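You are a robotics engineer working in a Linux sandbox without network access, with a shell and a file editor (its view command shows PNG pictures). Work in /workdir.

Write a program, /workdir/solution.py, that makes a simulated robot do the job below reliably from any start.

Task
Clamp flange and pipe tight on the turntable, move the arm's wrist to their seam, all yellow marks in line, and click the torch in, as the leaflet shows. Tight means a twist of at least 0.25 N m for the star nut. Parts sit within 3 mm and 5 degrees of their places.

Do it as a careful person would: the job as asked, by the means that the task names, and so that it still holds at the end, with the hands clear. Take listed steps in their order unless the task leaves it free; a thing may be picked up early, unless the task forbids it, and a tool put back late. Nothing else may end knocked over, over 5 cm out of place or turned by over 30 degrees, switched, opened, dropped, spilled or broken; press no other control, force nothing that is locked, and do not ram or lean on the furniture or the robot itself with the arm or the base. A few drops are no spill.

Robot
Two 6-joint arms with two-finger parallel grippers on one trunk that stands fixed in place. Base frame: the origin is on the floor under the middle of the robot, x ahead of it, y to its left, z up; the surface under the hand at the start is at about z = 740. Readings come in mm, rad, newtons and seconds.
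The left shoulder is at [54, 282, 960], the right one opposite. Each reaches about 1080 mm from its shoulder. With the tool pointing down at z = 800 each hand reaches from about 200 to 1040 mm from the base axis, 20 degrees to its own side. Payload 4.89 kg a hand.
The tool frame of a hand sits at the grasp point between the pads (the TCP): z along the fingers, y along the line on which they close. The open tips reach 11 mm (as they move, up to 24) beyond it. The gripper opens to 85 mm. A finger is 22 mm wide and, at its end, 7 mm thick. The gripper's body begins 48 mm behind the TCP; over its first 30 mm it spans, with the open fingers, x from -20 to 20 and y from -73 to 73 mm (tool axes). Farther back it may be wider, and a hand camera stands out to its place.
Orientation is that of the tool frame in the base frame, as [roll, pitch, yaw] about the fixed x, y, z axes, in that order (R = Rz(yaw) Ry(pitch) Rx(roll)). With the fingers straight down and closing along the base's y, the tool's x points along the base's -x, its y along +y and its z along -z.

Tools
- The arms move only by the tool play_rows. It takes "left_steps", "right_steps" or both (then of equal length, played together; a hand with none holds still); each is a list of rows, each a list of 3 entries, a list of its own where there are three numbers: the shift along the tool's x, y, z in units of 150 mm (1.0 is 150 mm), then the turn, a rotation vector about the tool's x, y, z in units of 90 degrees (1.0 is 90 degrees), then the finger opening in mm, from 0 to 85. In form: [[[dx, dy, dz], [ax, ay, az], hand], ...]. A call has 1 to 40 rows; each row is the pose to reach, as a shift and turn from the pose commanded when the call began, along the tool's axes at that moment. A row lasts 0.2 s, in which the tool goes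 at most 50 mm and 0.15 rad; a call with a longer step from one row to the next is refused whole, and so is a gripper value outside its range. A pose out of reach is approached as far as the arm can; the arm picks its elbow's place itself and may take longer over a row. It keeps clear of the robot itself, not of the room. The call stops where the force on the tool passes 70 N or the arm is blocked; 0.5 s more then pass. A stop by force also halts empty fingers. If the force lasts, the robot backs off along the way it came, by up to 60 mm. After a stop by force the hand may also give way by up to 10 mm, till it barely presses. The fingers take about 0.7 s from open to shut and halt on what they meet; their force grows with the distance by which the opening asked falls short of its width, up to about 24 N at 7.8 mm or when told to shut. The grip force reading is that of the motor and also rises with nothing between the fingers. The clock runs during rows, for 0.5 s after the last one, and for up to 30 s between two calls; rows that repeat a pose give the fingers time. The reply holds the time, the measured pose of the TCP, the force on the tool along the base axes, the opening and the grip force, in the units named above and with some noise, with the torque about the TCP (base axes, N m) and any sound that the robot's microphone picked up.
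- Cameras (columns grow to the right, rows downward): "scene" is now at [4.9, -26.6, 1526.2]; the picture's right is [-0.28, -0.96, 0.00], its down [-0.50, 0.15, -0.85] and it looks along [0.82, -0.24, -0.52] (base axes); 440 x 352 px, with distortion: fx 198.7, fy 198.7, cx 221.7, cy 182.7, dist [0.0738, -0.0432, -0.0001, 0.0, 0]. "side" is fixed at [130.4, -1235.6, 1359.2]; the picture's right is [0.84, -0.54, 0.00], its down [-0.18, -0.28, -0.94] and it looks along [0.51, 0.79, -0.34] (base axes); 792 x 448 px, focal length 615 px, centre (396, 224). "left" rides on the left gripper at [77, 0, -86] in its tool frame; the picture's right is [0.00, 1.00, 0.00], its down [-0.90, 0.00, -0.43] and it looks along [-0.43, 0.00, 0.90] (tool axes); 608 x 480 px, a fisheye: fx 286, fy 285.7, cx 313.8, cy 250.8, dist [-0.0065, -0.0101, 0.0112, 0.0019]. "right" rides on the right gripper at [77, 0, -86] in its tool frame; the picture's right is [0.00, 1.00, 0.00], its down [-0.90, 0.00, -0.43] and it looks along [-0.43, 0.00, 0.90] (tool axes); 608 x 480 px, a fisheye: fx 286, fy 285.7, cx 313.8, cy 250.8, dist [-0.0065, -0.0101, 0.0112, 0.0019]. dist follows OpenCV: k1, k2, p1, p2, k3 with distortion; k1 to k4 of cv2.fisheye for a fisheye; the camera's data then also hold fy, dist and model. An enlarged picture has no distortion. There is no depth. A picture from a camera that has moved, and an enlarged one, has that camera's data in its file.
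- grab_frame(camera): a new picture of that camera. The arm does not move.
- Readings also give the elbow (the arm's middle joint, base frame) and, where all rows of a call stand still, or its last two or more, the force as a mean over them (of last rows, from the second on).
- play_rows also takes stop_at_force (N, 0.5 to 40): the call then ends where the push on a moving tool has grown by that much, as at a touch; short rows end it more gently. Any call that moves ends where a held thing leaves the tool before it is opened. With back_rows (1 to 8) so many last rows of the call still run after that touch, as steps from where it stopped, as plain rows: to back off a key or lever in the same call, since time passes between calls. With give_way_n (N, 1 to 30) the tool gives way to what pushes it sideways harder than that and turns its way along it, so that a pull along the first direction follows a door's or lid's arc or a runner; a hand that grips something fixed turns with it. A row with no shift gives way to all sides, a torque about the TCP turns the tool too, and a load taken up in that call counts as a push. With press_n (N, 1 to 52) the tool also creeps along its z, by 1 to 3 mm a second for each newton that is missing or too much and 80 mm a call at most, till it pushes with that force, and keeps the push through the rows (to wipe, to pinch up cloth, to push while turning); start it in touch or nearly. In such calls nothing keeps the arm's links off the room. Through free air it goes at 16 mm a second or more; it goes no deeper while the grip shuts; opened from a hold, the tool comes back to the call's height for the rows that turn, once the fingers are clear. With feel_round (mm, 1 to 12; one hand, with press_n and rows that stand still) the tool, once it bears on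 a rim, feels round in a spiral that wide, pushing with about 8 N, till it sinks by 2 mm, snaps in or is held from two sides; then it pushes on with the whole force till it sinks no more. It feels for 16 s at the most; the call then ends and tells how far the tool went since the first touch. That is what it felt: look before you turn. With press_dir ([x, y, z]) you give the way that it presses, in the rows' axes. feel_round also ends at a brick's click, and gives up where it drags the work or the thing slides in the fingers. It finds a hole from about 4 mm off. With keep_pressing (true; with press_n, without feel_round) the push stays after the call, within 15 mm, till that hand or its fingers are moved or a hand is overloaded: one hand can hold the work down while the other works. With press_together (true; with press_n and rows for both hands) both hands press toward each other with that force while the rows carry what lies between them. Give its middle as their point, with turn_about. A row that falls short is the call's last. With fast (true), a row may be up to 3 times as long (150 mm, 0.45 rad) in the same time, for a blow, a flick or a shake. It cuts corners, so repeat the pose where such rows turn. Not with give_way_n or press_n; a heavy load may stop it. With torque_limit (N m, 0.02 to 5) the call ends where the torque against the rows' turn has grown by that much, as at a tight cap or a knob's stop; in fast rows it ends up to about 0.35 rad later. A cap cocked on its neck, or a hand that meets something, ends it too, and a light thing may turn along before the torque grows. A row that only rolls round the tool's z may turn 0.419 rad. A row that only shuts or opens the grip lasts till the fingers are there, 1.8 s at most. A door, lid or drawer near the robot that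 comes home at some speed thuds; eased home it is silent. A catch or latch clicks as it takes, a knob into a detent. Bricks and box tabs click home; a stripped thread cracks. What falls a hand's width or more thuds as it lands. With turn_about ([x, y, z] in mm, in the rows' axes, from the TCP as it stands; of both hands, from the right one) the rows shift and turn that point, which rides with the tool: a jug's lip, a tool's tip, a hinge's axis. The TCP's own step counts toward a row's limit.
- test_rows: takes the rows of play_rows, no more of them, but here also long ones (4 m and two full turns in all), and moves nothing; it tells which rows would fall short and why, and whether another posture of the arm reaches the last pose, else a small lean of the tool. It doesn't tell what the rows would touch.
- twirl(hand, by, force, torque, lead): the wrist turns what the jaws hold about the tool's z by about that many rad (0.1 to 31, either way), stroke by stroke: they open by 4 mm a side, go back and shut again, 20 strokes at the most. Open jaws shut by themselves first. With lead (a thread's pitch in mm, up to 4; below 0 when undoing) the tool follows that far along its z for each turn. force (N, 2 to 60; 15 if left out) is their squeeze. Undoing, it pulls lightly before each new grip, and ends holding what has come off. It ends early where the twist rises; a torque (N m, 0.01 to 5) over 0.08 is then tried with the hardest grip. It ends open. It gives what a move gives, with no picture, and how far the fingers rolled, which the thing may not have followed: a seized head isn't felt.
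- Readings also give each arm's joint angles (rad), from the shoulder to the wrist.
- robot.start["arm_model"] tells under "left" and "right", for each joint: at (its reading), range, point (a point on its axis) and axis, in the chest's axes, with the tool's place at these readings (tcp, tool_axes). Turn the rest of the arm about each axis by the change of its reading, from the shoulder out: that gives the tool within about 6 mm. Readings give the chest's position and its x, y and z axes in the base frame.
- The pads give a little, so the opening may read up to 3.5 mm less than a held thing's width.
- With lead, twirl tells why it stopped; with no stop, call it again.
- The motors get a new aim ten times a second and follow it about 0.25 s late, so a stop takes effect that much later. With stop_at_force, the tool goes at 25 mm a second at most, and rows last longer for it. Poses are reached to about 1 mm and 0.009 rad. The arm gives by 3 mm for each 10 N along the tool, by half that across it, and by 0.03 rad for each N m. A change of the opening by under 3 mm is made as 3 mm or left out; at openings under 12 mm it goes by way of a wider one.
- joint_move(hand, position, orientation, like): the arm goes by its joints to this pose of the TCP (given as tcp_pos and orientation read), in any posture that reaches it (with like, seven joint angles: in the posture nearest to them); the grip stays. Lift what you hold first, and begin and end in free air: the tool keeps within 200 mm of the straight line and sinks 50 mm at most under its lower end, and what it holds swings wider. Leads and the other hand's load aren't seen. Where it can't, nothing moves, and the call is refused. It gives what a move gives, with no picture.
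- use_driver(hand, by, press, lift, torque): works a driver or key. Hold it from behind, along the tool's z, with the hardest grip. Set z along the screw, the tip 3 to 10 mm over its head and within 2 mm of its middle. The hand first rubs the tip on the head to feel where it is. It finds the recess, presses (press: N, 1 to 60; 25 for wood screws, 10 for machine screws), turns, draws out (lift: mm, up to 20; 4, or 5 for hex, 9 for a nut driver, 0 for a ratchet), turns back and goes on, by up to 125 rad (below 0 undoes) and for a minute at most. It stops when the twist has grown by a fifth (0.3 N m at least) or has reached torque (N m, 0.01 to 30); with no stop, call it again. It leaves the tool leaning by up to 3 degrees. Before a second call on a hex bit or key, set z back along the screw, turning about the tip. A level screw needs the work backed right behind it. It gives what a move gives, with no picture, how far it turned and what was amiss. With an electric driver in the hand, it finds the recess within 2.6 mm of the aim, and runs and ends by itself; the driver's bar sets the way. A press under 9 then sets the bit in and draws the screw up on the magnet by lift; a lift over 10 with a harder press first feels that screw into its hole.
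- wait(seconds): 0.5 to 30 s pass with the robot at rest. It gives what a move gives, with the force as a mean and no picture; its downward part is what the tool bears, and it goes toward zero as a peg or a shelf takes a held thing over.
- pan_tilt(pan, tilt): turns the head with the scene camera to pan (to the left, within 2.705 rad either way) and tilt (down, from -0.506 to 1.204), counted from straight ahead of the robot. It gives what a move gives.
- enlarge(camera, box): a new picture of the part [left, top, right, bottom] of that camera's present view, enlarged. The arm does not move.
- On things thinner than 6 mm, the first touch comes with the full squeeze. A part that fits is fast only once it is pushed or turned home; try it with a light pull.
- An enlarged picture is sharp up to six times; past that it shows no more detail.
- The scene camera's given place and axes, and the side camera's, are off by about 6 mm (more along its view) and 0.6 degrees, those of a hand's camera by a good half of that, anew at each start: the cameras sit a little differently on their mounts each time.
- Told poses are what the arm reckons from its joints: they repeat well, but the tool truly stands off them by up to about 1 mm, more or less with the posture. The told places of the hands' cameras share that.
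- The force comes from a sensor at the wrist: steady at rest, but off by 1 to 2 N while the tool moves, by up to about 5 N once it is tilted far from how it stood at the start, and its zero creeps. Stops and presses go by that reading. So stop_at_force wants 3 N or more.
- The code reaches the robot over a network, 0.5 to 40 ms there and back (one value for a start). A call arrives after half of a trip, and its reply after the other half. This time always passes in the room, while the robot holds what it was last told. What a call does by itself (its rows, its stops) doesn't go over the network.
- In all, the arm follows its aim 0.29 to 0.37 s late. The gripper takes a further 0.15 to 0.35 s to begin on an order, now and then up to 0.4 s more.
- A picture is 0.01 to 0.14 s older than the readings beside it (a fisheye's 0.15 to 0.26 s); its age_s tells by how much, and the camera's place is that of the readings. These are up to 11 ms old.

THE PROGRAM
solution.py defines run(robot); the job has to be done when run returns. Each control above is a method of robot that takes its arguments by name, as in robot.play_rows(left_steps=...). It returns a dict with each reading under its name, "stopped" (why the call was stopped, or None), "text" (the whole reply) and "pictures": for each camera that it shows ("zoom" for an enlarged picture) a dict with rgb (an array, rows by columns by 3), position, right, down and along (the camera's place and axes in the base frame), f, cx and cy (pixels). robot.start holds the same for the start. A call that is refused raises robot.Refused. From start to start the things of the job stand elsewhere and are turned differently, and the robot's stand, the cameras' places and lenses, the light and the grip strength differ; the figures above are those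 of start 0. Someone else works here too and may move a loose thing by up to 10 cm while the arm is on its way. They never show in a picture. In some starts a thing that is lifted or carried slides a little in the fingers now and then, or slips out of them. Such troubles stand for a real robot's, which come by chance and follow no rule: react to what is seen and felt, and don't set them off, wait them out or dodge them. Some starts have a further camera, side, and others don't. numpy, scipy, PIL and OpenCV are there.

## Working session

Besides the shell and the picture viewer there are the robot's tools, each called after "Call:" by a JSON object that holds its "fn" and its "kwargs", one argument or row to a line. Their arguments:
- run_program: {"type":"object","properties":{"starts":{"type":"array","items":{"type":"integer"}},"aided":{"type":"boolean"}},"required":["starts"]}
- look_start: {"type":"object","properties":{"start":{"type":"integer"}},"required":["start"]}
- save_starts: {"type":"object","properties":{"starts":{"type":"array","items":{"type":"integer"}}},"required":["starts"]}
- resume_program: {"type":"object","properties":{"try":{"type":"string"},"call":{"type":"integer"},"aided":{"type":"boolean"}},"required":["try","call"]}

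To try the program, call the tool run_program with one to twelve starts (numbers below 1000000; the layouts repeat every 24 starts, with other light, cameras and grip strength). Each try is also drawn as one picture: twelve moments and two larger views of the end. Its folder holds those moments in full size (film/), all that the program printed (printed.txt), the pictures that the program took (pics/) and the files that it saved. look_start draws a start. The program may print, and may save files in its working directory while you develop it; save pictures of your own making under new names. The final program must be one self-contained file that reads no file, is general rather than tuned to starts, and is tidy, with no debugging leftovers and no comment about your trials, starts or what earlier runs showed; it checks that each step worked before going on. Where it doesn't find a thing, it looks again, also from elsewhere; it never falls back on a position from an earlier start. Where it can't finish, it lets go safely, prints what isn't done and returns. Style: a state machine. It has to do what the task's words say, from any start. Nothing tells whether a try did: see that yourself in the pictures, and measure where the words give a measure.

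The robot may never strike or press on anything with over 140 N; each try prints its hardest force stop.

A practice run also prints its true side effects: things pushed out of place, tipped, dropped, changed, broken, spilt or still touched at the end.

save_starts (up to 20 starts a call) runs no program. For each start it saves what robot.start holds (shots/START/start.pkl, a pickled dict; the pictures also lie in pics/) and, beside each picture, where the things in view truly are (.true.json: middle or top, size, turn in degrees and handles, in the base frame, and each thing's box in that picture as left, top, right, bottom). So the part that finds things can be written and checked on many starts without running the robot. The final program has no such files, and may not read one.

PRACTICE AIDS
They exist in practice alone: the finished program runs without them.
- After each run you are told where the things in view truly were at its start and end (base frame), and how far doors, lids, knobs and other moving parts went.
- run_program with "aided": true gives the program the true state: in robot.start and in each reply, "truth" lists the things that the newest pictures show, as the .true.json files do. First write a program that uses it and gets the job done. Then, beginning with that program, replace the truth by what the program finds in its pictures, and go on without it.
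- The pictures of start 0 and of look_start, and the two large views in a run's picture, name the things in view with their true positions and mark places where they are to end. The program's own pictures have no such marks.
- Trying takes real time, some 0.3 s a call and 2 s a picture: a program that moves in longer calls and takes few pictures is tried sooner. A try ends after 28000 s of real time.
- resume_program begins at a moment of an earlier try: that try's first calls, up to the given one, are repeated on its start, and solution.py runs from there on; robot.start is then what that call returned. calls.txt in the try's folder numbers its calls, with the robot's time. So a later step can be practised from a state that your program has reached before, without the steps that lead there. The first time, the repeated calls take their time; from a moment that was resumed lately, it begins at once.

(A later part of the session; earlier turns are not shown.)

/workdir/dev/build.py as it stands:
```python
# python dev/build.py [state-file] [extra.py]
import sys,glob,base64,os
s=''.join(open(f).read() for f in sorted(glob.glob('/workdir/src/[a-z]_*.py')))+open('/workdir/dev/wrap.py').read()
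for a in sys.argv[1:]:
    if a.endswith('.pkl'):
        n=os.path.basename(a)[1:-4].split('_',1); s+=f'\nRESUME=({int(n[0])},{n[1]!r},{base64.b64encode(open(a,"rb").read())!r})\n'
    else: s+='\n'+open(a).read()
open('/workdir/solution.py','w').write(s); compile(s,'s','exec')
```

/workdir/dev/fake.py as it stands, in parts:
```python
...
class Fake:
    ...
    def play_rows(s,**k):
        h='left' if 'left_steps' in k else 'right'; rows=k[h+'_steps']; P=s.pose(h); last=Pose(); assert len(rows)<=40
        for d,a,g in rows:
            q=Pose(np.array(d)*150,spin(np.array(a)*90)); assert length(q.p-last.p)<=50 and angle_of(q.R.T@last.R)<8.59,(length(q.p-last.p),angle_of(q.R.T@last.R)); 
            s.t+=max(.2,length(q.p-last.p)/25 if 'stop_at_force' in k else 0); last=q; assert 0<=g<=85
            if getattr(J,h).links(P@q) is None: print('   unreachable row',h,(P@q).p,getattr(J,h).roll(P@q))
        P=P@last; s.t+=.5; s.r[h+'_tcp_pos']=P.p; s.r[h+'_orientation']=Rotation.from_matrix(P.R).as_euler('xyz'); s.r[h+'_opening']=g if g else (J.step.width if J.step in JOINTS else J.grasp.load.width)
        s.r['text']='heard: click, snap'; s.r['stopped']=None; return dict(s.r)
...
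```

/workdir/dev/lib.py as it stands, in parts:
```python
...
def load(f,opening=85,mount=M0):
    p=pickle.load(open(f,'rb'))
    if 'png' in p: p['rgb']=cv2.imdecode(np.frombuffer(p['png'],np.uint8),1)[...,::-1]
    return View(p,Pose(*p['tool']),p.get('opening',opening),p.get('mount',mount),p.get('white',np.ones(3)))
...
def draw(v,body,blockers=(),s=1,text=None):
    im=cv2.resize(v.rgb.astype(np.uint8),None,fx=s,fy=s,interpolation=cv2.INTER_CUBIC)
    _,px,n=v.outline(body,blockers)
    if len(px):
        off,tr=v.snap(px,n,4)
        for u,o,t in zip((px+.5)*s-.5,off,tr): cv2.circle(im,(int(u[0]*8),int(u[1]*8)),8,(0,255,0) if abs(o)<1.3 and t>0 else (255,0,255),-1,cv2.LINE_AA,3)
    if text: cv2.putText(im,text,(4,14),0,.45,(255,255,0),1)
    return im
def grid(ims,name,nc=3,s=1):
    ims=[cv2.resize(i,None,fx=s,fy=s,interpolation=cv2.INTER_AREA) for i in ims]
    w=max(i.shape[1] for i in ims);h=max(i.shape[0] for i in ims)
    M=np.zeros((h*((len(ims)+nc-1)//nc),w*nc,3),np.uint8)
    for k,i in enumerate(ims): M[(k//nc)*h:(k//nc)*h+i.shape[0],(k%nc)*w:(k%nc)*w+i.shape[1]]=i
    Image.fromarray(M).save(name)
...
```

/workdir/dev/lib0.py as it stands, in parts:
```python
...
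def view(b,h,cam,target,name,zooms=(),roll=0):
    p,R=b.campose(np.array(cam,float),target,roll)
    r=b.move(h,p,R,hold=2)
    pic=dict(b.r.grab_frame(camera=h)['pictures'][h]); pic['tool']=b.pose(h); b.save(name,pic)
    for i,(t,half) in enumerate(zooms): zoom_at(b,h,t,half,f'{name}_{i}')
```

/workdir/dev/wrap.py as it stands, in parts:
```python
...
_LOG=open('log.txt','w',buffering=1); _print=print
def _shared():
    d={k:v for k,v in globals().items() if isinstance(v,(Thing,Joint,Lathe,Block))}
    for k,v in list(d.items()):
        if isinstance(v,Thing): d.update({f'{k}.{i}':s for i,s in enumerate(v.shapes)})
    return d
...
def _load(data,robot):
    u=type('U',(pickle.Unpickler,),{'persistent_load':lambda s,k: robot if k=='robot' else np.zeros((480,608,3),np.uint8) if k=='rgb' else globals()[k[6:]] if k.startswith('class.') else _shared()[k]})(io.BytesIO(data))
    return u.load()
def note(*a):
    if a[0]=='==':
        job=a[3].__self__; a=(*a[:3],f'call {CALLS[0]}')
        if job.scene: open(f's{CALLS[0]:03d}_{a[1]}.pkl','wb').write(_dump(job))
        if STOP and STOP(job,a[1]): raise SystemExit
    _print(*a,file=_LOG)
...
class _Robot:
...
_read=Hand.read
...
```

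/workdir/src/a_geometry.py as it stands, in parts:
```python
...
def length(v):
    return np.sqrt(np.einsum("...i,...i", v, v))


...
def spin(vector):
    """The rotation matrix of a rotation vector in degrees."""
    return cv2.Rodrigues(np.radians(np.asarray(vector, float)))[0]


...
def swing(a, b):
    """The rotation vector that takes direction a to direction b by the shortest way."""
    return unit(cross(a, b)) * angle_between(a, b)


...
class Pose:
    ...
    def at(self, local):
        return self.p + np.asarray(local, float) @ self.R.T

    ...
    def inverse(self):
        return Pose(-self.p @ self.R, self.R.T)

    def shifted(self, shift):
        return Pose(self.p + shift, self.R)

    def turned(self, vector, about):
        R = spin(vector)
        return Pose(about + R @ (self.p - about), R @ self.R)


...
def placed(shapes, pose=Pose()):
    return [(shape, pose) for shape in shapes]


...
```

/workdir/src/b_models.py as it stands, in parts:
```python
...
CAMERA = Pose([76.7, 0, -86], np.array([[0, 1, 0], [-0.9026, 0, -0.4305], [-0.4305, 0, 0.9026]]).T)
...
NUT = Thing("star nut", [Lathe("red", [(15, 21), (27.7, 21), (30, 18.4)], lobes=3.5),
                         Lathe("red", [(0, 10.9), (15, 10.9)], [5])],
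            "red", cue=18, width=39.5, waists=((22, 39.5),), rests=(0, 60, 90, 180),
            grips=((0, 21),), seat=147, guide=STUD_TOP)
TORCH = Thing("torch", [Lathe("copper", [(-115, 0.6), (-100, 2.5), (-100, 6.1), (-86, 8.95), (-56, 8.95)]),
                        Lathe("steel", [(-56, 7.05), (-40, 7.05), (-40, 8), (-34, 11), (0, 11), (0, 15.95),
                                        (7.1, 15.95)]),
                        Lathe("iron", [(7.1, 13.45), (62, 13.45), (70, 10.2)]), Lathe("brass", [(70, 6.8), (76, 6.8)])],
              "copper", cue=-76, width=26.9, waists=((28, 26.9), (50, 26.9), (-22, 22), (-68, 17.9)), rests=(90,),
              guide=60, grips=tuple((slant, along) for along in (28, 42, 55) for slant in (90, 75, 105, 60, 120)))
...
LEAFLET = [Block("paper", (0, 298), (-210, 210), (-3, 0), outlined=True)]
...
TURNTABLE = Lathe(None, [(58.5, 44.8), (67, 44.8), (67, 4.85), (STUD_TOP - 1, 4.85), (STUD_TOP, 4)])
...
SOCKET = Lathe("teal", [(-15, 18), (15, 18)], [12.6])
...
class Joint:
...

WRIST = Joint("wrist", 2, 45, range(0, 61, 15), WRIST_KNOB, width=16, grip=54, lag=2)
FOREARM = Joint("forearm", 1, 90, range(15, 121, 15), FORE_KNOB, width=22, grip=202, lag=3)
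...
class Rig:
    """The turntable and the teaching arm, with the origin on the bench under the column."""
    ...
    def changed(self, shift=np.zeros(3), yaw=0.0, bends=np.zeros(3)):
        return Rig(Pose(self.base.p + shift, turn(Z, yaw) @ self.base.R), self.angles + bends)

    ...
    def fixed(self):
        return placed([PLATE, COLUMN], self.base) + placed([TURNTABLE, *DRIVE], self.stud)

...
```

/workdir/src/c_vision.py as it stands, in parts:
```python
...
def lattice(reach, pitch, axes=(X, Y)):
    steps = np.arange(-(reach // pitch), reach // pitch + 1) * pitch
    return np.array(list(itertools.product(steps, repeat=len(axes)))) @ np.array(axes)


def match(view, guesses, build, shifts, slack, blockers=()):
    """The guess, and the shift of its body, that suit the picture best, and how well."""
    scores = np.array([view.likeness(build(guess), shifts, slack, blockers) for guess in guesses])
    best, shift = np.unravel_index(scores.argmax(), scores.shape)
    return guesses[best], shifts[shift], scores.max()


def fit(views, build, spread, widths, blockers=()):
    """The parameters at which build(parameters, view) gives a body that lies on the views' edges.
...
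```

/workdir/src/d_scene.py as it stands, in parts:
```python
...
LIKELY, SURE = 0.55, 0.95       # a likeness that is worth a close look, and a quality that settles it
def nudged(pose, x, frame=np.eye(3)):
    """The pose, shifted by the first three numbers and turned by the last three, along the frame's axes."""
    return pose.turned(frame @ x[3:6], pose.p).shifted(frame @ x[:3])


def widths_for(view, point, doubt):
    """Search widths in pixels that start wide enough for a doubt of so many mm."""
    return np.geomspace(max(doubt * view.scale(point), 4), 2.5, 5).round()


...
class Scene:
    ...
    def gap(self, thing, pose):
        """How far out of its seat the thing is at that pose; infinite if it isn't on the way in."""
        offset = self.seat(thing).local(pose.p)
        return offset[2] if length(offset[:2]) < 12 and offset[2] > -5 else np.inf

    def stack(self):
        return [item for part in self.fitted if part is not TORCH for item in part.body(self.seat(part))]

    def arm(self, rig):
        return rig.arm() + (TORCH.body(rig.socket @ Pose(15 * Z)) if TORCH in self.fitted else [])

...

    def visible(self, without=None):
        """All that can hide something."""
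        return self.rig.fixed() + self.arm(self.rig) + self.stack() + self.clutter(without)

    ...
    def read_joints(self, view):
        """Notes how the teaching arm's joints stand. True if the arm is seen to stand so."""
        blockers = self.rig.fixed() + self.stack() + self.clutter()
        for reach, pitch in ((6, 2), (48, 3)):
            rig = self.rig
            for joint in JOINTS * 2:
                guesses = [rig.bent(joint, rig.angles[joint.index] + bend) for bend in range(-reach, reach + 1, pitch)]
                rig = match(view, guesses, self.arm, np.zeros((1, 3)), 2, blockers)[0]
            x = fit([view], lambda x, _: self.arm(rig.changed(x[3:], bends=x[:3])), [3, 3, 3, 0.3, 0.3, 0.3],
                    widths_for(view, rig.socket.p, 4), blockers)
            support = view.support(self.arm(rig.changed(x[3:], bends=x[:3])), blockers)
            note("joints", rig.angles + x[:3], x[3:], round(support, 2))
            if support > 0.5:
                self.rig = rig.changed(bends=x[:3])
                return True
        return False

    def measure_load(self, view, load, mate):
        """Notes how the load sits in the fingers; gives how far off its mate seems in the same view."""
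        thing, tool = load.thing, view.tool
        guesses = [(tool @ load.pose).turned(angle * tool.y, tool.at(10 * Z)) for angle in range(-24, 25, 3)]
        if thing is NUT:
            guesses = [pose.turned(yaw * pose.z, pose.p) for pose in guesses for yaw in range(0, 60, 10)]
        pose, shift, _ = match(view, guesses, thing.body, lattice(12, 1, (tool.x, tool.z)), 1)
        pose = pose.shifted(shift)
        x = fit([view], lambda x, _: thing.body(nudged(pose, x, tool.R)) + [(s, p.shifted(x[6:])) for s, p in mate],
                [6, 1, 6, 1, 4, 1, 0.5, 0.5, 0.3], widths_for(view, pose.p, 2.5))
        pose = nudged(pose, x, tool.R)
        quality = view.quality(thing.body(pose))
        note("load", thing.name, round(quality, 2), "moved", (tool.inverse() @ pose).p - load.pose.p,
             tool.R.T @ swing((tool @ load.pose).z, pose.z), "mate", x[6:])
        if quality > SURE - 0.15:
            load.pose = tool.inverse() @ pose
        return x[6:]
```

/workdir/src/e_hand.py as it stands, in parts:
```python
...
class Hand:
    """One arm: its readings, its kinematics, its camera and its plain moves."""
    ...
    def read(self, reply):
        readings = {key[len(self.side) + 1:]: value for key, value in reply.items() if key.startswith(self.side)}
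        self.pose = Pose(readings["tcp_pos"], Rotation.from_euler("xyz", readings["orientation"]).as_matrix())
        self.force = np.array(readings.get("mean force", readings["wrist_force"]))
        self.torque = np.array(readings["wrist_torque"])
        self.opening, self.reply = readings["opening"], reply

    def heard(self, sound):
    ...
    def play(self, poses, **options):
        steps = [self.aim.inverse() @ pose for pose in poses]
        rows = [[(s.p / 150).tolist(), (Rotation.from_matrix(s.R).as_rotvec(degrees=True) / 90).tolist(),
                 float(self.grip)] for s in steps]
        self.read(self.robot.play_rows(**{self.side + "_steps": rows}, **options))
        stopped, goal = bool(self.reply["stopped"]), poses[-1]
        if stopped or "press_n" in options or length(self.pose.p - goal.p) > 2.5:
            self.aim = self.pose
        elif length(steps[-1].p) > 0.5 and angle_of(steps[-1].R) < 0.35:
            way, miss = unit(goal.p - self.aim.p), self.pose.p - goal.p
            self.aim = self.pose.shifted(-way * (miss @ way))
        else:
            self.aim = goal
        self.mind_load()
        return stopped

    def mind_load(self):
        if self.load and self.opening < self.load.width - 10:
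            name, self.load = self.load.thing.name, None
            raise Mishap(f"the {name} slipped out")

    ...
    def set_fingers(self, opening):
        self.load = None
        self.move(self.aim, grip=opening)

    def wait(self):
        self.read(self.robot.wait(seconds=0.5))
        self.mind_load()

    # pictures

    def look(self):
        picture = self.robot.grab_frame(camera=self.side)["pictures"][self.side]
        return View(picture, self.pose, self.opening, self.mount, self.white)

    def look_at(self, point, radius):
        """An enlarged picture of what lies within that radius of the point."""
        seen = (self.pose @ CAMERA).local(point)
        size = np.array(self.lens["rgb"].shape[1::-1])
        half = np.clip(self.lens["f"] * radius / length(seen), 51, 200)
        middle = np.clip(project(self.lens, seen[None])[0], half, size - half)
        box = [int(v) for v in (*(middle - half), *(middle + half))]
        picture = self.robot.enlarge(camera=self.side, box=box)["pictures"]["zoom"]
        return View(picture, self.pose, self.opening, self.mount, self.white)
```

View /workdir/my/arm.png

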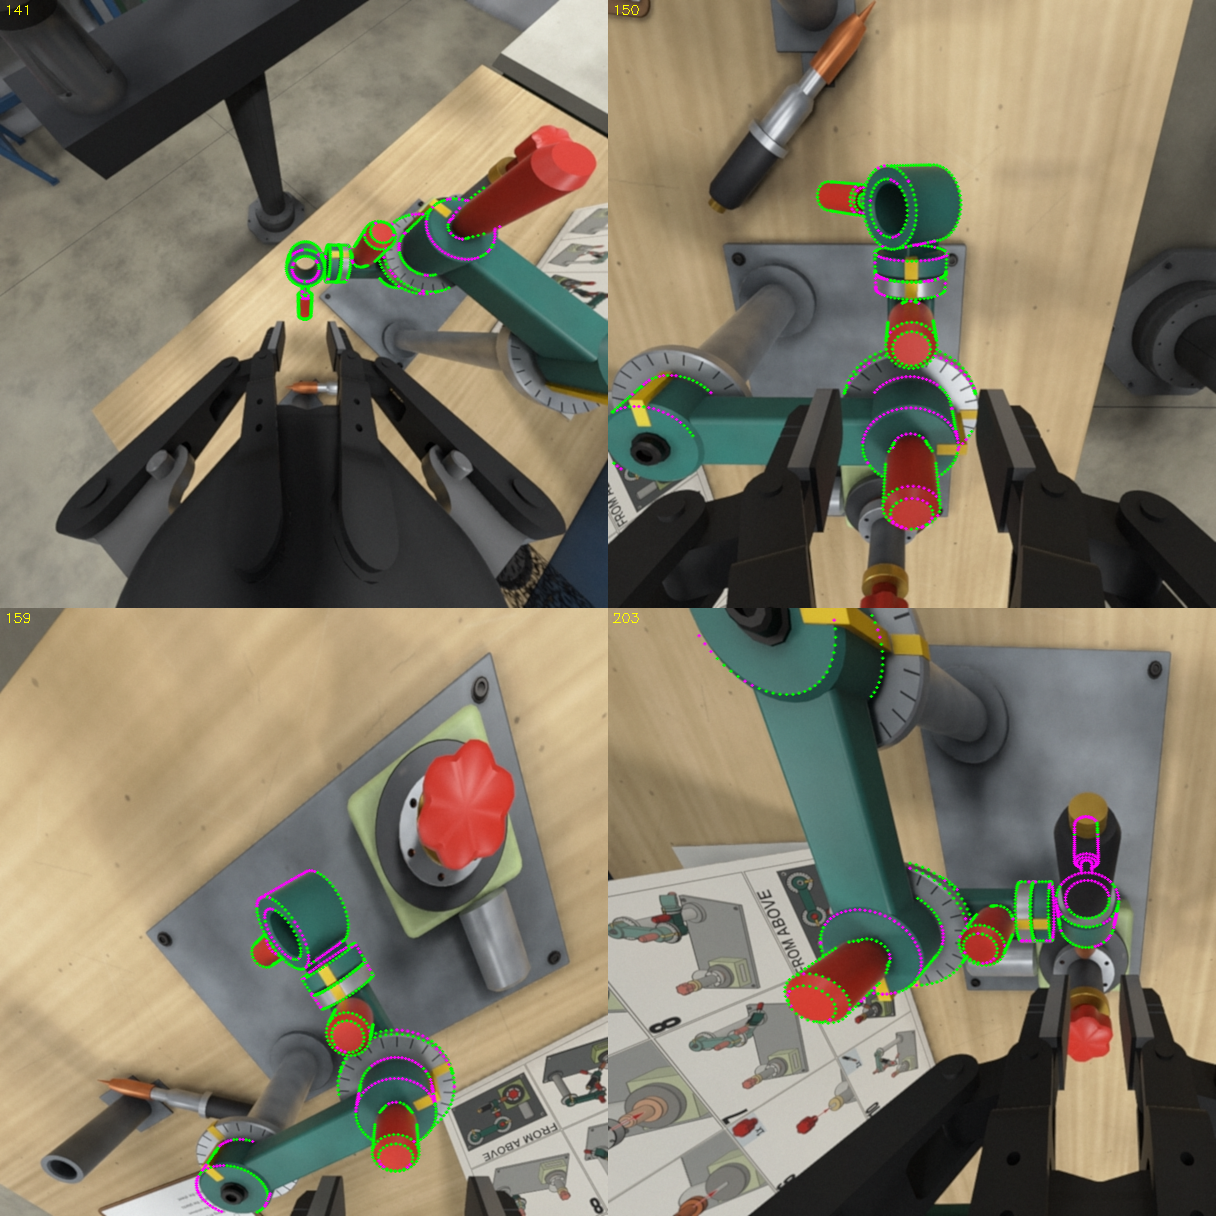

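```bash
cd /workdir && for s in 0 2; do awk '/== turn_joint wrist/{f=1} /== find torch/{exit} f' runs/014_start$s/log.txt | grep -v "view \|next_step" | cut -c1-190 | head -$((s*14+27)); echo; done; tail -32 runs/014_start8/log.txt | grep -v "view " | cut -c1-170
```

```text
== turn_joint wrist call 132
133  374.9 r [ 760.  -439.1  231.7] z [0.13, -0.12, -0.98] q6 34 F [-0.7  0.6  0. ] T [-0.11, -0.12, -0.01] op 38.0 
134  377.9 r [ 766.5 -446.5  172.4] z [0.13, -0.12, -0.98] q6 33 F [-0.3  0.9 -0.5] T [-0.14, -0.07, -0.01] op 38.0 
135  379.3 r [ 766.3 -446.8  172.3] z [0.13, -0.12, -0.98] q6 33 F [-0.5  0.4 -0.3] T [-0.3, 0.03, -0.16] op 15.6 
136  382.6 r [ 763.  -443.2  138.7] z [-0.35, 0.34, -0.87] q6 25 F [ 0.4 -1.   4.3] T [-0.24, 0.23, 0.07] op 15.6 heard: click, click
137  384.0 r [ 760.6 -440.6  132. ] z [-0.43, 0.42, -0.8] q6 22 F [-0.5 -1.6  3.8] T [-0.2, -0.04, 0.15] op 15.6 heard: click
138  384.8 r [ 760.5 -441.2  132.8] z [-0.42, 0.41, -0.81] q6 22 F [-0.5 -0.9  2.9] T [-0.03, 0.33, 0.08] op 15.6 
139  386.0 r [ 760.6 -440.7  132.9] z [-0.41, 0.4, -0.82] q6 23 F [0.8 0.1 1.4] T [-0.16, 0.06, 0.1] op 38.0 
140  387.2 r [ 784.8 -464.7  181.1] z [-0.41, 0.4, -0.82] q6 22 F [0.9 1.5 0.6] T [-0.21, 0.06, 0.11] op 38.0 
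joints [90.  45.1 46.2] [ 0.3  0.  -0.2] 0.65
== turn_joint forearm call 141
142  392.0 r [ 766.5 -372.7  273.3] z [-0.0, 0.01, -1.0] q6 -52 F [-0.1  0.6 -0.4] T [-0.1, -0.01, -0.03] op 44.0 
143  395.0 r [ 766.8 -372.4  212.6] z [-0.0, 0.01, -1.0] q6 -52 F [-0.1  1.   0.2] T [-0.15, -0.04, -0.01] op 44.0 
144  396.8 r [ 766.8 -372.9  212.7] z [-0.0, 0.0, -1.0] q6 -52 F [0.7 1.3 0.1] T [0.02, 0.07, 0.0] op 22.0 
145  400.0 r [ 792.2 -386.8  212.6] z [-0.01, -0.0, -1.0] q6 -93 F [-7.6  1.   0.1] T [-0.07, 0.21, 0.14] op 22.0 heard: click, click
146  401.6 r [ 802.6 -387.6  212.6] z [-0.0, -0.01, -1.0] q6 -101 F [-9.1 -0.2 -0.1] T [-0.13, -0.08, 0.09] op 22.0 heard: click
147  402.4 r [ 800.4 -387.3  212.7] z [0.0, -0.0, -1.0] q6 -98 F [-3.6 -0.9 -0.3] T [-0.15, -0.1, 0.17] op 22.0 
148  403.8 r [ 801.9 -386.1  213. ] z [0.0, -0.0, -1.0] q6 -98 F [-1.5  0.2 -0.7] T [-0.08, -0.03, 0.0] op 44.8 
149  405.0 r [ 801.5 -386.   272.8] z [0.01, -0.0, -1.0] q6 -98 F [-0.3  1.2 -0.6] T [-0.16, -0.05, -0.02] op 44.8 
joints [90.8 88.9 45.8] [-0.3 -0.1 -0.1] 0.57
== turn_joint upper arm call 150
151  407.6 r [ 793.3 -351.4  310.6] z [0.08, 0.15, -0.98] q6 -69 F [-0.1  1.2  0.1] T [-0.2, -0.01, -0.04] op 44.8 
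152  410.6 r [ 798.8 -342.1  251. ] z [0.08, 0.15, -0.98] q6 -69 F [-0.2  0.9  0.9] T [-0.15, -0.03, -0.04] op 44.8 
153  412.6 r [ 799.  -342.1  251. ] z [0.08, 0.15, -0.98] q6 -69 F [0.8 0.9 0.9] T [-0.12, 0.19, -0.01] op 22.0 
154  420.3 r [ 902.3 -220.2  251.3] z [0.16, -0.07, -0.99] q6 29 F [-4.1 -3.6 -0.3] T [-0.19, -0.07, -0.4] op 21.6 heard: click, click, click, click
155  422.3 r [ 917.4 -218.6  251.2] z [0.15, -0.09, -0.98] q6 36 F [-2.2 -2.  -0.9] T [-0.45, -0.02, -0.23] op 21.6 heard: click
156  423.1 r [ 917.4 -218.6  251.2] z [0.15, -0.09, -0.98] q6 36 F [-2.  -2.1 -0.7] T [-0.4, -0.01, -0.25] op 21.6 

== turn_joint wrist call 103
104  351.1 r [ 761.6 -439.8  232.1] z [0.12, -0.13, -0.98] q6 33 F [0.3 0.2 0.8] T [0.0, 0.08, 0.0] op 38.4 
105  354.2 r [ 769.4 -447.1  173.5] z [0.12, -0.13, -0.98] q6 33 F [0.3 0.6 1.1] T [-0.05, 0.08, -0.01] op 38.4 
106  355.7 r [ 768.5 -448.6  173.5] z [0.12, -0.13, -0.98] q6 33 F [-0.9 -1.3  1. ] T [0.03, 0.02, 0.0] op 15.6 
107  358.9 r [ 765.  -444.8  138.5] z [-0.35, 0.34, -0.88] q6 24 F [-0.7 -4.9  1.1] T [-0.09, 0.25, -0.11] op 16.0 heard: click, click
108  360.4 r [ 761.7 -441.9  131.7] z [-0.43, 0.42, -0.8] q6 22 F [ 0.1 -3.3  0.4] T [-0.15, 0.21, -0.11] op 16.0 heard: click
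109  361.3 r [ 762.5 -442.3  132.3] z [-0.42, 0.41, -0.81] q6 22 F [-0.4 -5.5  0.3] T [0.2, 0.4, -0.32] op 16.0 
110  363.4 r [ 762.4 -442.3  132.1] z [-0.42, 0.41, -0.81] q6 22 F [ 0.6 -1.4  0.1] T [0.12, 0.06, -0.03] op 38.0 
111  364.7 r [ 787.1 -465.7  181.8] z [-0.41, 0.4, -0.82] q6 21 F [ 0.1 -0.4 -0.3] T [0.09, 0.04, -0.03] op 38.0 
joints [90.9 43.4 45.6] [-0.9 -0.  -0. ] 0.52
== turn_joint forearm call 112
113  369.7 r [ 768.7 -375.4  273.8] z [-0.0, 0.0, -1.0] q6 -52 F [ 0.6 -0.1 -0.1] T [0.04, 0.11, -0.01] op 44.0 
114  372.7 r [ 767.9 -375.3  213.4] z [-0.0, 0.0, -1.0] q6 -52 F [ 0.3 -0.1  0.3] T [0.05, 0.06, 0.01] op 44.0 
115  374.7 r [ 767.3 -375.1  213.3] z [-0.0, 0.0, -1.0] q6 -52 F [-1.7  0.3  0.8] T [0.21, 0.4, -0.03] op 22.0 
116  378.0 r [ 795.9 -389.2  213.2] z [-0.01, 0.0, -1.0] q6 -92 F [-2.1  1.6  0.3] T [0.0, 0.05, -0.01] op 22.0 heard: click, click
117  379.4 r [ 804.8 -389.2  213. ] z [-0.01, 0.0, -1.0] q6 -103 F [-3.7  2.3  0.1] T [-0.01, -0.3, 0.03] op 22.0 heard: click
118  380.3 r [ 802.9 -389.   213.3] z [-0.0, 0.0, -1.0] q6 -100 F [-2.3  2.4 -0.1] T [0.06, -0.12, 0.1] op 22.0 
119  382.4 r [ 802.8 -389.   213.3] z [-0.0, 0.0, -1.0] q6 -100 F [ 0.2  0.2 -0.1] T [0.02, 0.09, 0.0] op 44.4 heard: click
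120  383.7 r [ 803.3 -389.5  273.6] z [0.0, 0.0, -1.0] q6 -100 F [0.4 0.3 0.3] T [-0.02, 0.09, -0.01] op 44.4 
joints [90.6 88.6 45.5] [-1.2 -0.1 -0.1] 0.51
== turn_joint upper arm call 121
122  386.3 r [ 795.7 -350.6  310.9] z [0.09, 0.15, -0.98] q6 -69 F [ 0.9 -0.9  0.2] T [0.15, 0.15, 0.02] op 44.4 
123  389.4 r [ 800.3 -341.9  250.9] z [0.08, 0.15, -0.99] q6 -68 F [ 0.5 -0.7  1.1] T [0.08, 0.14, 0.02] op 44.4 
124  391.5 r [ 799.8 -341.8  250.8] z [0.08, 0.15, -0.99] q6 -68 F [-1.8 -0.1  1.3] T [0.2, 0.43, 0.03] op 21.6 
125  399.2 r [ 903.8 -220.6  251. ] z [0.16, -0.07, -0.98] q6 29 F [-2.7 -6.3  0.5] T [0.13, 0.22, -0.29] op 21.6 heard: click, click, click, click
126  401.3 r [ 919.3 -219.8  251. ] z [0.15, -0.09, -0.98] q6 35 F [ -3.8 -11.6   1.4] T [-0.28, 0.22, -0.29] op 21.6 heard: click
127  402.4 r [ 919.  -219.8  251. ] z [0.15, -0.09, -0.98] q6 35 F [ -2.4 -17.2   1.7] T [-0.43, 0.28, -0.36] op 21.6 
128  404.3 r [ 919.4 -218.9  251.1] z [0.15, -0.09, -0.98] q6 35 F [ 0.3 -0.7  0.6] T [0.02, 0.12, 0.0] op 44.4 
129  405.6 r [ 908.4 -204.2  309.3] z [0.16, -0.07, -0.99] q6 35 F [ 0.7 -0.2  0.3] T [0.05, 0.13, 0.0] op 44.4 
!! mishap the right hand didn't get through: None
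== recover upper arm call 129
joints [ 0.3 90.5 46. ] [-0.  -0.8  0.1] 0.46
joints [ 0.3 90.5 45.8] [-0.  -0.9  0.1] 0.47
131  411.2 r [ 660.9 -341.   338.8] z [0.43, 0.0, -0.9] q6 -6 F [1.2 0.  0.4] T [-0.01, 0.25, 0.03] op 85.2 
joints [ 3.3 87.4 45.9] [-0.1  0.  -0.2] 0.61
== turn_joint forearm call 132
133  413.9 r [ 864.7 -218.7  272.7] z [-0.0, -0.0, -1.0] q6 4 F [0.7 0.  0.4] T [0.01, 0.11, 0.0] op 44.0 
134  417.0 r [ 864.6 -218.6  212.7] z [-0.0, 0.0, -1.0] q6 3 F [ 0.6 -0.2  0.2] T [0.03, 0.11, 0.01] op 44.0 
135  419.2 r [ 864.8 -219.8  212.8] z [0.0, -0.0, -1.0] q6 3 F [ 0.5 -2.3  0.6] T [0.1, 0.08, 0.17] op 22.0 
136  420.4 r [ 864.6 -222.9  212.8] z [-0.0, -0.0, -1.0] q6 -2 F [-1.3  2.3  0.2] T [-0.2, 0.14, -0.17] op 22.0 
137  421.5 r [ 864.7 -223.6  212.8] z [-0.0, 0.0, -1.0] q6 -4 F [-2.1  1.5 -0.2] T [0.13, 0.1, -0.14] op 22.0 
138  422.6 r [ 864.7 -224.6  212.8] z [-0.0, 0.0, -1.0] q6 -5 F [-1.8  1.2 -0.1] T [0.3, 0.12, -0.05] op 22.0 
139  423.7 r [ 865.  -225.4  212.9] z [-0.0, 0.0, -1.0] q6 -6 F [-1.6  1.5  0.2] T [-0.18, 0.09, -0.04] op 22.0 
140  424.8 r [ 865.  -220.8  213. ] z [-0.0, 0.0, -1.0] q6 -0 F [0.9 2.1 0.5] T [-0.05, 0.11, 0.35] op 22.0 heard: click
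141  426.2 r [ 864.8 -221.8  212.7] z [-0.0, 0.0, -1.0] q6 0 F [1.  0.7 0.6] T [0.09, 0.15, -0.02] op 44.4 
142  427.5 r [ 865.  -221.7  272.8] z [-0.0, 0.0, -1.0] q6 0 F [ 0.6 -0.1 -0.3] T [0.02, 0.09, -0.03] op 44.4 
joints [-0.  90.4 46.3] [-0.1 -0.7 -0. ] 0.48
joints [-0.  90.4 46.1] [-0.1 -0.7 -0. ] 0.5
144  433.0 r [ 660.  -340.5  339.4] z [0.43, -0.0, -0.9] q6 -5 F [ 0.7 -0.6  0.7] T [0.09, 0.2, 0.04] op 84.8 
joints [ 2.2 88.7 45.9] [-0.  -0.3 -0.3] 0.59
== turn_joint upper arm call 145
146  436.0 r [ 902.6 -218.   310. ] z [0.17, 0.01, -0.98] q6 2 F [ 1.3 -0.6  0.5] T [0.09, 0.2, 0.02] op 44.4 
147  439.1 r [ 912.6 -218.3  250.3] z [0.17, 0.01, -0.98] q6 2 F [ 1.  -0.3  0.6] T [0.04, 0.19, 0.03] op 44.4 
148  440.5 r [ 912.8 -220.7  250.8] z [0.18, 0.0, -0.98] q6 2 F [ 0.3 -3.9  0.8] T [0.26, 0.09, 0.06] op 22.0 
149  442.0 r [ 917.8 -220.5  250.9] z [0.17, -0.0, -0.99] q6 4 F [-3.9 -7.5  0.2] T [-0.06, 0.01, -0.13] op 22.0 

<<run_path>.View object at 0x7fb9e994f930>
381  818.8 r [ 863.9 -118.8  210.8] z [0.01, 0.0, -1.0] q6 -80 F [-2.2  1.3 19.1] T [-0.1, 0.04, 0.03] op 0.0 
<<run_path>.View object at 0x7fb9e994f930>
383  820.5 r [ 864.  -118.8  210.8] z [0.01, 0.0, -1.0] q6 -80 F [-2.7  1.3 23.1] T [-0.11, 0.01, 0.03] op 0.0 
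<<run_path>.View object at 0x7fb9e994f930>
385  822.2 r [ 864.1 -118.7  210.7] z [0.01, 0.0, -1.0] q6 -80 F [-3.1  1.3 27.1] T [-0.12, 0.0, 0.01] op 0.0 
<<run_path>.View object at 0x7fb9e994f930>
387  824.0 r [ 864.2 -118.7  210.6] z [0.02, 0.0, -1.0] q6 -80 F [-3.5  1.3 30.8] T [-0.21, 0.02, 0.02] op 0.0 
<<run_path>.View object at 0x7fb9e994f930>
389  825.7 r [ 864.1 -119.3  210.3] z [0.02, -0.0, -1.0] q6 -80 F [-3.5  0.4 35. ] T [-0.26, -0.06, -0.03] op 0.0 
<<run_path>.View object at 0x7fb9e994f930>
391  827.2 r [ 864.1 -119.6  222.4] z [-0.02, 0.0, -1.0] q6 -81 F [ 0.2 -0.6 -1.4] T [0.07, 0.03, 0.02] op 0.0 
!! mishap the right hand didn't get through: None
== recover torch call 391
392  828.7 r [ 864.  -119.6  222.6] z [-0.02, 0.01, -1.0] q6 -81 F [ 0.3 -0.4 -1.1] T [0.01, 0.03, 0.02] op 20.1 
393  831.0 r [ 865.1 -119.4  262.2] z [-0.02, 0.01, -1.0] q6 -81 F [ 0.4 -0.2 -0.3] T [0.0, 0.06, 0.02] op 20.1 
joints [ 0.3 91.9 52.8] [ 0.  -0.8 -0.3] 0.4
joints [ 0.4 92.3 69.9] [ 0.  -0.7 -0.2] 0.39
395  838.1 r [ 710.4 -239.9  339.7] z [0.42, 0.0, -0.91] q6 4 F [ 1.8 -0.7 -1. ] T [0.1, 0.2, 0.07] op 85.1 
joints [ 1.2 90.2 49.9] [-0.  -0.2 -0.2] 0.61
== next_step torch call 396
== finish wrist call 396
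397  841.1 r [ 501.2 -451.   380.4] z [0.0, 0.0, -1.0] q6 -1 F [ 0.9  0.2 -1. ] T [-0.05, 0.14, 0.04] op 85.1 
>> Not done: wrist, torch
```

```bash
cd /workdir && cat > dev/x1.py <<'EOF'
def run(robot):
    robot=_Robot(robot); h=Hand(robot,'right'); C=h.pose
    def mv(tag,*steps,**k):
        nonlocal C
        rows=[[(np.array(d,float)/150).tolist(),(np.array(a,float)/90).tolist(),85.] for d,a in steps]
        r=robot.play_rows(right_steps=rows,**k); _read(h,r); C=C@Pose(steps[-1][0],spin(steps[-1][1])); e=C.inverse()@h.pose
        _read(h,robot.wait(seconds=.5)); e2=C.inverse()@h.pose
        _print(f'{tag:14s}',np.round(e.p,1),np.round(Rotation.from_matrix(e.R).as_rotvec(degrees=True),1),'|',np.round(e2.p,1),np.round(Rotation.from_matrix(e2.R).as_rotvec(degrees=True),1))
    O=(0,0,0)
    mv('still',(O,O))
    for d in ((10,0,0),(10,0,0),(-10,0,0),(0,10,0),(0,0,10),(0,0,10),(0,0,-10),(2,0,0),(0,1,0),(0,-.5,0)): mv(str(d),(d,O))
    mv('still',(O,O))
    for a in ((0,0,5),(0,0,5),(5,0,0),(0,-5,0),(0,1,0),(0,-.4,0)): mv('r'+str(a),(O,a))
    for d in ((0,0,10),(0,0,10),(0,0,10),(0,0,-30)): mv(str(d),(d,O))
    mv('mix',((5,5,0),(2,0,0))); mv('z10',((0,0,10),O)); mv('z10 stopf',((0,0,5),O),((0,0,10),O),stop_at_force=6); mv('z10 stopf',((0,0,5),O),((0,0,10),O),stop_at_force=6)
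    mv('two',((0,0,4),(0,1,0)),((0,0,-6),(0,1,0))); mv('z10',((0,0,10),O)); mv('long',*[((-k*40,0,0),O) for k in range(1,4)]); mv('long',*[((0,0,k*40),O) for k in range(1,3)])
    mv('back',*[((k*40,0,0),(0,0,k*7)) for k in range(1,4)]); mv('still',(O,O)); mv('still',(O,O),(O,O),(O,O))
EOF
python dev/build.py dev/x1.py
```

```text
(no output)
```

Call:
{"fn": "run_program", "kwargs": {
  "starts": [2]
}}

```text
start 2: the program ran to its end; ended at 65 s after 66 calls; force stops 0; side effects: none; picture: runs/015_start2/film.png
truly, at the start (base frame, mm): copper mandrel middle [736.0, 141.0, 758.0], turned 162.0 degrees; steel flange middle [679.0, -191.0, 746.0], turned 37.0 degrees; pipe stub middle [907.0, 12.0, 765.0], turned 82.0 degrees; brass clamp washer middle [696.0, -28.0, 745.0], turned -7.0 degrees; star nut middle [750.0, 52.0, 755.0], turned 103.0 degrees; teaching torch middle [822.0, -486.0, 756.0], turned -158.0 degrees; forearm middle [788.0, -352.0, 910.0], turned to 45.0 degrees (shut 15.0, open 120.0); wrist middle [743.0, -412.0, 901.0], turned to 0.0 degrees (shut 0.0, open 60.0); upper arm middle [856.0, -340.0, 945.0], turned to 90.0 degrees (shut -15.0, open 105.0)
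truly, at the end (base frame, mm): copper mandrel middle [736.0, 141.0, 758.0], turned 162.0 degrees; steel flange middle [679.0, -191.0, 746.0], turned 37.0 degrees; pipe stub middle [907.0, 12.0, 765.0], turned 82.0 degrees; brass clamp washer middle [696.0, -28.0, 745.0], turned -7.0 degrees; star nut middle [750.0, 52.0, 755.0], turned 103.0 degrees; teaching torch middle [822.0, -486.0, 756.0], turned -158.0 degrees; forearm middle [788.0, -352.0, 910.0], turned to 45.0 degrees (shut 15.0, open 120.0); wrist middle [743.0, -412.0, 901.0], turned to 0.0 degrees (shut 0.0, open 60.0); upper arm middle [856.0, -340.0, 945.0], turned to 90.0 degrees (shut -15.0, open 105.0)
truly, parts that move: forearm turns from 15 (shut) to 120 (open) degrees: 45 at the start, 45 to 45 on the way, 45 at the end; wrist turns from 0 (shut) to 60 (open) degrees: 0 at the start, 0 to 0 on the way, 0 at the end; upper arm turns from -15 (shut) to 105 (open) degrees: 90 at the start, 90 to 90 on the way, 90 at the end
.1 -0. ] | [-0.6 -0.1  0.3] [0. 0. 0.]
(10, 0, 0)     [ 0.2 -0.1  0.4] [0. 0. 0.] | [ 0.2 -0.2  0.3] [0. 0. 0.]
(-10, 0, 0)    [ 0.2  0.  -0.1] [0. 0. 0.] | [-0.1 -0.1 -0.1] [0. 0. 0.]
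(0, 10, 0)     [0.1 0.4 0.1] [0. 0. 0.] | [0.1 0.3 0.1] [0. 0. 0.]
(0, 0, 10)     [-0.   0.3  0.6] [0. 0. 0.] | [-0.   0.3  0.4] [0. 0. 0.]
(0, 0, 10)     [-0.2  0.2 -0.4] [0. 0. 0.] | [-0.1  0.2 -0.5] [0. 0. 0.]
(0, 0, -10)    [-0.   0.2  0.1] [0. 0. 0.] | [-0.1  0.2  0. ] [0. 0. 0.]
(2, 0, 0)      [-0.2  0.4  0. ] [0. 0. 0.] | [-0.2  0.4  0. ] [0. 0. 0.]
(0, 1, 0)      [-0.2 -0.6  0. ] [0. 0. 0.] | [-0.2 -0.6  0. ] [0. 0. 0.]
(0, -0.5, 0)   [-0.2 -0.1  0. ] [0. 0. 0.] | [-0.2 -0.1  0. ] [0. 0. 0.]
still          [-0.2 -0.1  0. ] [0. 0. 0.] | [-0.2 -0.1  0. ] [0. 0. 0.]
r(0, 0, 5)     [-0.2 -0.1  0.1] [ 0.1 -0.  -0.1] | [-0.2 -0.1  0. ] [ 0.1 -0.  -0.1]
r(0, 0, 5)     [-0.2 -0.2  0.1] [-0.  -0.   0.2] | [-0.2 -0.2  0.1] [-0.  -0.   0.2]
r(5, 0, 0)     [ 0.1 -0.  -0.2] [0.2 0.1 0. ] | [-0.  -0.2 -0.2] [0.2 0.1 0.1]
r(0, -5, 0)    [ 0.1 -0.5 -0.5] [-0.1  0.1  0.1] | [-0.1 -0.2 -0.1] [0.  0.2 0.1]
r(0, 1, 0)     [-0.3 -0.3 -0.2] [ 0. -0.  0.] | [-0.3 -0.3 -0.2] [ 0. -0.  0.]
r(0, -0.4, 0)  [-0.2 -0.2 -0.2] [ 0.  -0.1  0. ] | [-0.2 -0.3 -0.2] [ 0.  -0.1  0. ]
(0, 0, 10)     [-0.4 -0.1 -0.4] [ 0.  -0.1  0. ] | [-0.5 -0.2 -0.4] [ 0.  -0.1  0. ]
(0, 0, 10)     [ 0.5 -0.2  0.1] [ 0.  -0.1  0. ] | [ 0.5 -0.2  0.1] [ 0.  -0.1  0. ]
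(0, 0, 10)     [0.3 0.4 0.1] [ 0.  -0.1  0. ] | [0.3 0.5 0.1] [ 0.  -0.1  0. ]
(0, 0, -30)    [-0.2  0.1  0.2] [ 0.  -0.2  0. ] | [-0.1  0.  -0.2] [ 0.  -0.1  0. ]
mix            [-0.5  0.4 -0.1] [ 0.  -0.2 -0.2] | [-0.4  0.3 -0.1] [ 0.  -0.1 -0.2]
z10            [0.3 0.1 0.3] [ 0.  -0.1 -0.2] | [0.4 0.  0.2] [ 0.  -0.1 -0.2]
z10 stopf      [-0.  -0.3  0.1] [ 0.  -0.1 -0.2] | [ 0.1 -0.2  0.1] [ 0.  -0.1 -0.2]
z10 stopf      [-0.5  0.2  0. ] [ 0.  -0.1 -0.2] | [-0.4  0.2 -0.1] [ 0.  -0.1 -0.2]
two            [-0.2  0.4  0.5] [ 0.  -0.1  0.3] | [-0.3  0.5  0.5] [ 0.1 -0.   0.2]
z10            [ 0.3  0.5 -0.3] [ 0.1 -0.   0.2] | [ 0.4  0.4 -0.3] [ 0.1 -0.1  0.2]
long           [-0.6  0.1  0. ] [0.  0.1 0.2] | [-0.4 -0.1  0.1] [ 0.1 -0.1  0.2]
long           [ 0.3  0.1 -0.1] [0.1 0.  0.3] | [ 0.3  0.3 -0.2] [ 0.1 -0.1  0.2]
back           [-0.1  0.4  0.2] [ 0.1 -0.   0. ] | [0.  0.4 0.2] [ 0.1 -0.   0. ]
still          [0.  0.4 0.2] [ 0.1 -0.   0. ] | [0.  0.4 0.2] [ 0.1 -0.   0. ]
still          [0.  0.4 0.2] [ 0.1 -0.   0. ] | [0.  0.4 0.2] [ 0.1 -0.   0. ]
```

```bash
cd /workdir && grep -h "stopped in row" runs/014_start0/log.txt | head -1 | cut -c100-; cat > dev/ed.py <<'EOF'
def sub(f,a,b):
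    f='/workdir/src/'+[x for x in __import__('os').listdir('/workdir/src') if x.startswith(f+'_')][0]
    s=open(f).read(); assert s.count(a)==1,(f,s.count(a),a); open(f,'w').write(s.replace(a,b))
def swap(f,start,end,new):
    f='/workdir/src/'+[x for x in __import__('os').listdir('/workdir/src') if x.startswith(f+'_')][0]
    s=open(f).read(); assert s.count(start)==1,(f,s.count(start),start); a=s.index(start); b=s.index(end,a) if end else len(s); open(f,'w').write(s[:a]+new+s[b:])
EOF
python - <<'EOF'
exec(open('/workdir/dev/ed.py').read())
swap('e',"        stopped, goal = bool(","    def mind_load",'''        stopped = bool(self.reply["stopped"])
        astray = length(self.pose.p - poses[-1].p) > 2.5 and length(self.force) < 8
        self.aim = self.pose if stopped or astray or "press_n" in options else poses[-1]
        self.mind_load()
        return stopped

''')
sub('e',"        self.opening, self.reply = readings[\"opening\"], reply\n","        self.opening, self.reply, self.settled = readings[\"opening\"], reply, False\n")
swap('e',"    def wait(self):","    # pictures",'''    def settle(self):
        """Lets the arm come to rest, as the pictures are older than the readings."""
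        if not self.settled:
            self.read(self.robot.wait(seconds=0.5))
            self.settled = True
            self.mind_load()

''')
sub('e',"    def look(self):\n","    def look(self):\n        self.settle()\n")
sub('e',"        seen = (self.pose @ CAMERA)","        self.settle()\n        seen = (self.pose @ CAMERA)")
# scene
swap('d',"    def arm(self, rig):","    def visible(",'''    def torch_in_socket(self):
        return TORCH in self.fitted or TORCH in self.loose and self.gap(TORCH, self.loose[TORCH]) < 4

    def arm(self, rig, without=None):
        carries = without is not TORCH and self.torch_in_socket()
        return rig.arm() + (TORCH.body(rig.socket @ Pose(15 * Z)) if carries else [])

    def clutter(self, without=None):
        body = placed(LEAFLET, self.leaflet) if self.leaflet else []
        return body + [item for thing, pose in self.loose.items() for item in thing.body(pose)
                       if thing is not without and not (thing is TORCH and self.torch_in_socket())]

''')
sub('d',"self.rig.fixed() + self.arm(self.rig) + self.stack()","self.rig.fixed() + self.arm(self.rig, without) + self.stack()")
sub('d',"""                self.rig = rig.changed(bends=x[:3])
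""","""                angles = rig.angles + x[:3]
                detents = np.round(angles / 15) * 15
                self.rig = Rig(rig.base, np.where(np.abs(angles - detents) < DETENT_PULL, detents, angles))
""")
sub('d',"if support > 0.5:","if support > 0.45:")
sub('b',"WRIST = Joint(","DETENT_PULL = 2.0           # from how far a detent draws its joint in\nWRIST = Joint(")
swap('d',"    def measure_load(",None,'''    def measure_load(self, view, load, mate):
        """Notes how the load sits in the fingers; gives how far off its mate seems in the same view."""
        thing, tool = load.thing, view.tool
        sightings = []
        for middle in (0, 8, -8, 16, -16, 24, -24):
            guesses = [(tool @ load.pose).turned((middle + k) * tool.y, tool.at(10 * Z)) for k in (-3, 0, 3)]
            if thing is NUT:
                guesses = [pose.turned(yaw * pose.z, pose.p) for pose in guesses for yaw in range(0, 60, 10)]
            pose, shift, _ = match(view, guesses, thing.body, lattice(12, 1, (tool.x, tool.z)), 1)
            pose = pose.shifted(shift)
            x = fit([view], lambda x, _: thing.body(nudged(pose, x, tool.R)) + [(s, p.shifted(x[6:])) for s, p in mate],
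                    [6, 1, 6, 1, 4, 1, 0.5, 0.5, 0.3], widths_for(view, pose.p, 2.5))
            pose = nudged(pose, x, tool.R)
            sightings.append((view.quality(thing.body(pose)) - 0.004 * abs(middle), pose, x[6:]))
        quality, pose, offset = max(sightings, key=lambda sighting: sighting[0])
        note("load", thing.name, [round(float(s[0]), 2) for s in sightings], "moved", (tool.inverse() @ pose).p - load.pose.p,
             tool.R.T @ swing((tool @ load.pose).z, pose.z), "mate", offset)
        if quality > SURE - 0.15:
            load.pose = tool.inverse() @ pose
        return offset


''')
EOF
cat >> dev/lib.py <<'EOF'
def state(f):
    """a pickled Job of a run"""
    w=open('/workdir/dev/wrap.py').read(); g=globals()
    if '_load' not in g: exec('import io\n'+w[w.index('def _shared'):w.index('def note')]+'\nclass _Robot: pass',g)
    return _load(open(f,'rb').read(),None)
def views_in(run,statename,what):
    """(job, view numbers) for each such state of a run"""
    import re; out=[]; cur=None
    for l in open(f'runs/{run}/log.txt'):
        if l.startswith('=='):
            cur=None
            if l.split()[1]==statename and what in l: cur=[]; out.append((f'runs/{run}/s{int(l.split()[-1]):03d}_{statename}.pkl',cur))
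        elif 'view ' in l and cur is not None: cur.append(int(l.split()[1]))
    return out
EOF
cat > dev/t24.py <<'EOF'
exec(open('/workdir/dev/lib.py').read())
ims=[]
for a in sys.argv[1:]:
    run,what,*mx=a.split(',')
    for f,vs in views_in(run,'insert' if what=='torch' else 'thread',what)[:1]:
        for k in vs[:int(mx[0]) if mx else 1]:
            J=state(f); v=load(f'runs/{run}/v{k:03d}.pkl'); ld=J.right.load; mate=placed([TURNTABLE],J.scene.rig.stud)+J.scene.stack() if what!='torch' else placed([SOCKET],J.scene.rig.socket)
            o=J.scene.measure_load(v,ld,mate); ims.append(draw(v,ld.thing.body(v.tool@ld.pose)+[(s,p.shifted(o)) for s,p in mate],text=f'{run} {k}'))
grid(ims,'my/load.png',3,.75)
EOF
OMP_NUM_THREADS=1 python dev/t24.py 014_start4,pipe,3 014_start0,pipe 014_start0,nut 014_start4,nut 014_start0,torch 014_start2,washer 014_start2,flange
```

```text
0.13] op 26.4 stopped in row 9 (right hand): the force on the tool changed by as much as was asked; the commanded pose now lies on the row's line, as far along as the tool got
load pipe [1.41, 0.83, 1.37, 0.79, 1.06, 0.77, 0.75] moved [-0.85  0.08  0.  ] [-0.22  0.32  0.1 ] mate [0.85 0.56 0.26]
load pipe [1.43, 1.32, 1.4, 1.05, 0.97, 0.96, 0.85] moved [-0.77  0.26 -0.25] [-0.27  0.1   0.13] mate [ 0.28 -0.15  0.04]
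load pipe [1.37, 0.8, 1.33, 0.8, 1.02, 0.72, 0.7] moved [-0.78  0.14  0.11] [-0.22  0.39  0.1 ] mate [0.76 0.05 0.17]
load pipe [1.01, 0.97, 0.93, 0.98, 0.85, 0.86, 0.79] moved [-0.26  1.25  3.07] [-0.75  5.78  0.19] mate [1.   0.61 0.18]
load star nut [0.86, 0.88, 0.67, 0.66, 0.59, 0.71, 0.51] moved [ 2.63  0.87 -3.47] [-0.38  3.2  -0.01] mate [ 1.04 -0.88  0.11]
load star nut [0.93, 0.84, 0.87, 0.7, 0.82, 0.69, 0.75] moved [ 1.8   0.01 -0.32] [-0.84  1.21 -0.  ] mate [ 1.48 -0.99  0.1 ]
load torch [1.18, 0.97, 0.81, 0.67, 0.76, 0.63, 0.72] moved [ 0.78  2.01 -0.25] [-0.    0.2  -0.73] mate [0. 0. 0.]
load washer [1.12, 1.09, 1.09, 1.08, 0.93, 0.39, 0.51] moved [-0.93  0.35 -0.18] [-0.42  1.21  0.09] mate [ 2.24 -1.42  0.52]
load flange [1.33, 1.3, 1.3, 0.81, 0.71, 0.69, 0.68] moved [-2.65 -0.42  0.07] [-0.03 -0.11  0.01] mate [0.44 0.05 0.16]
```

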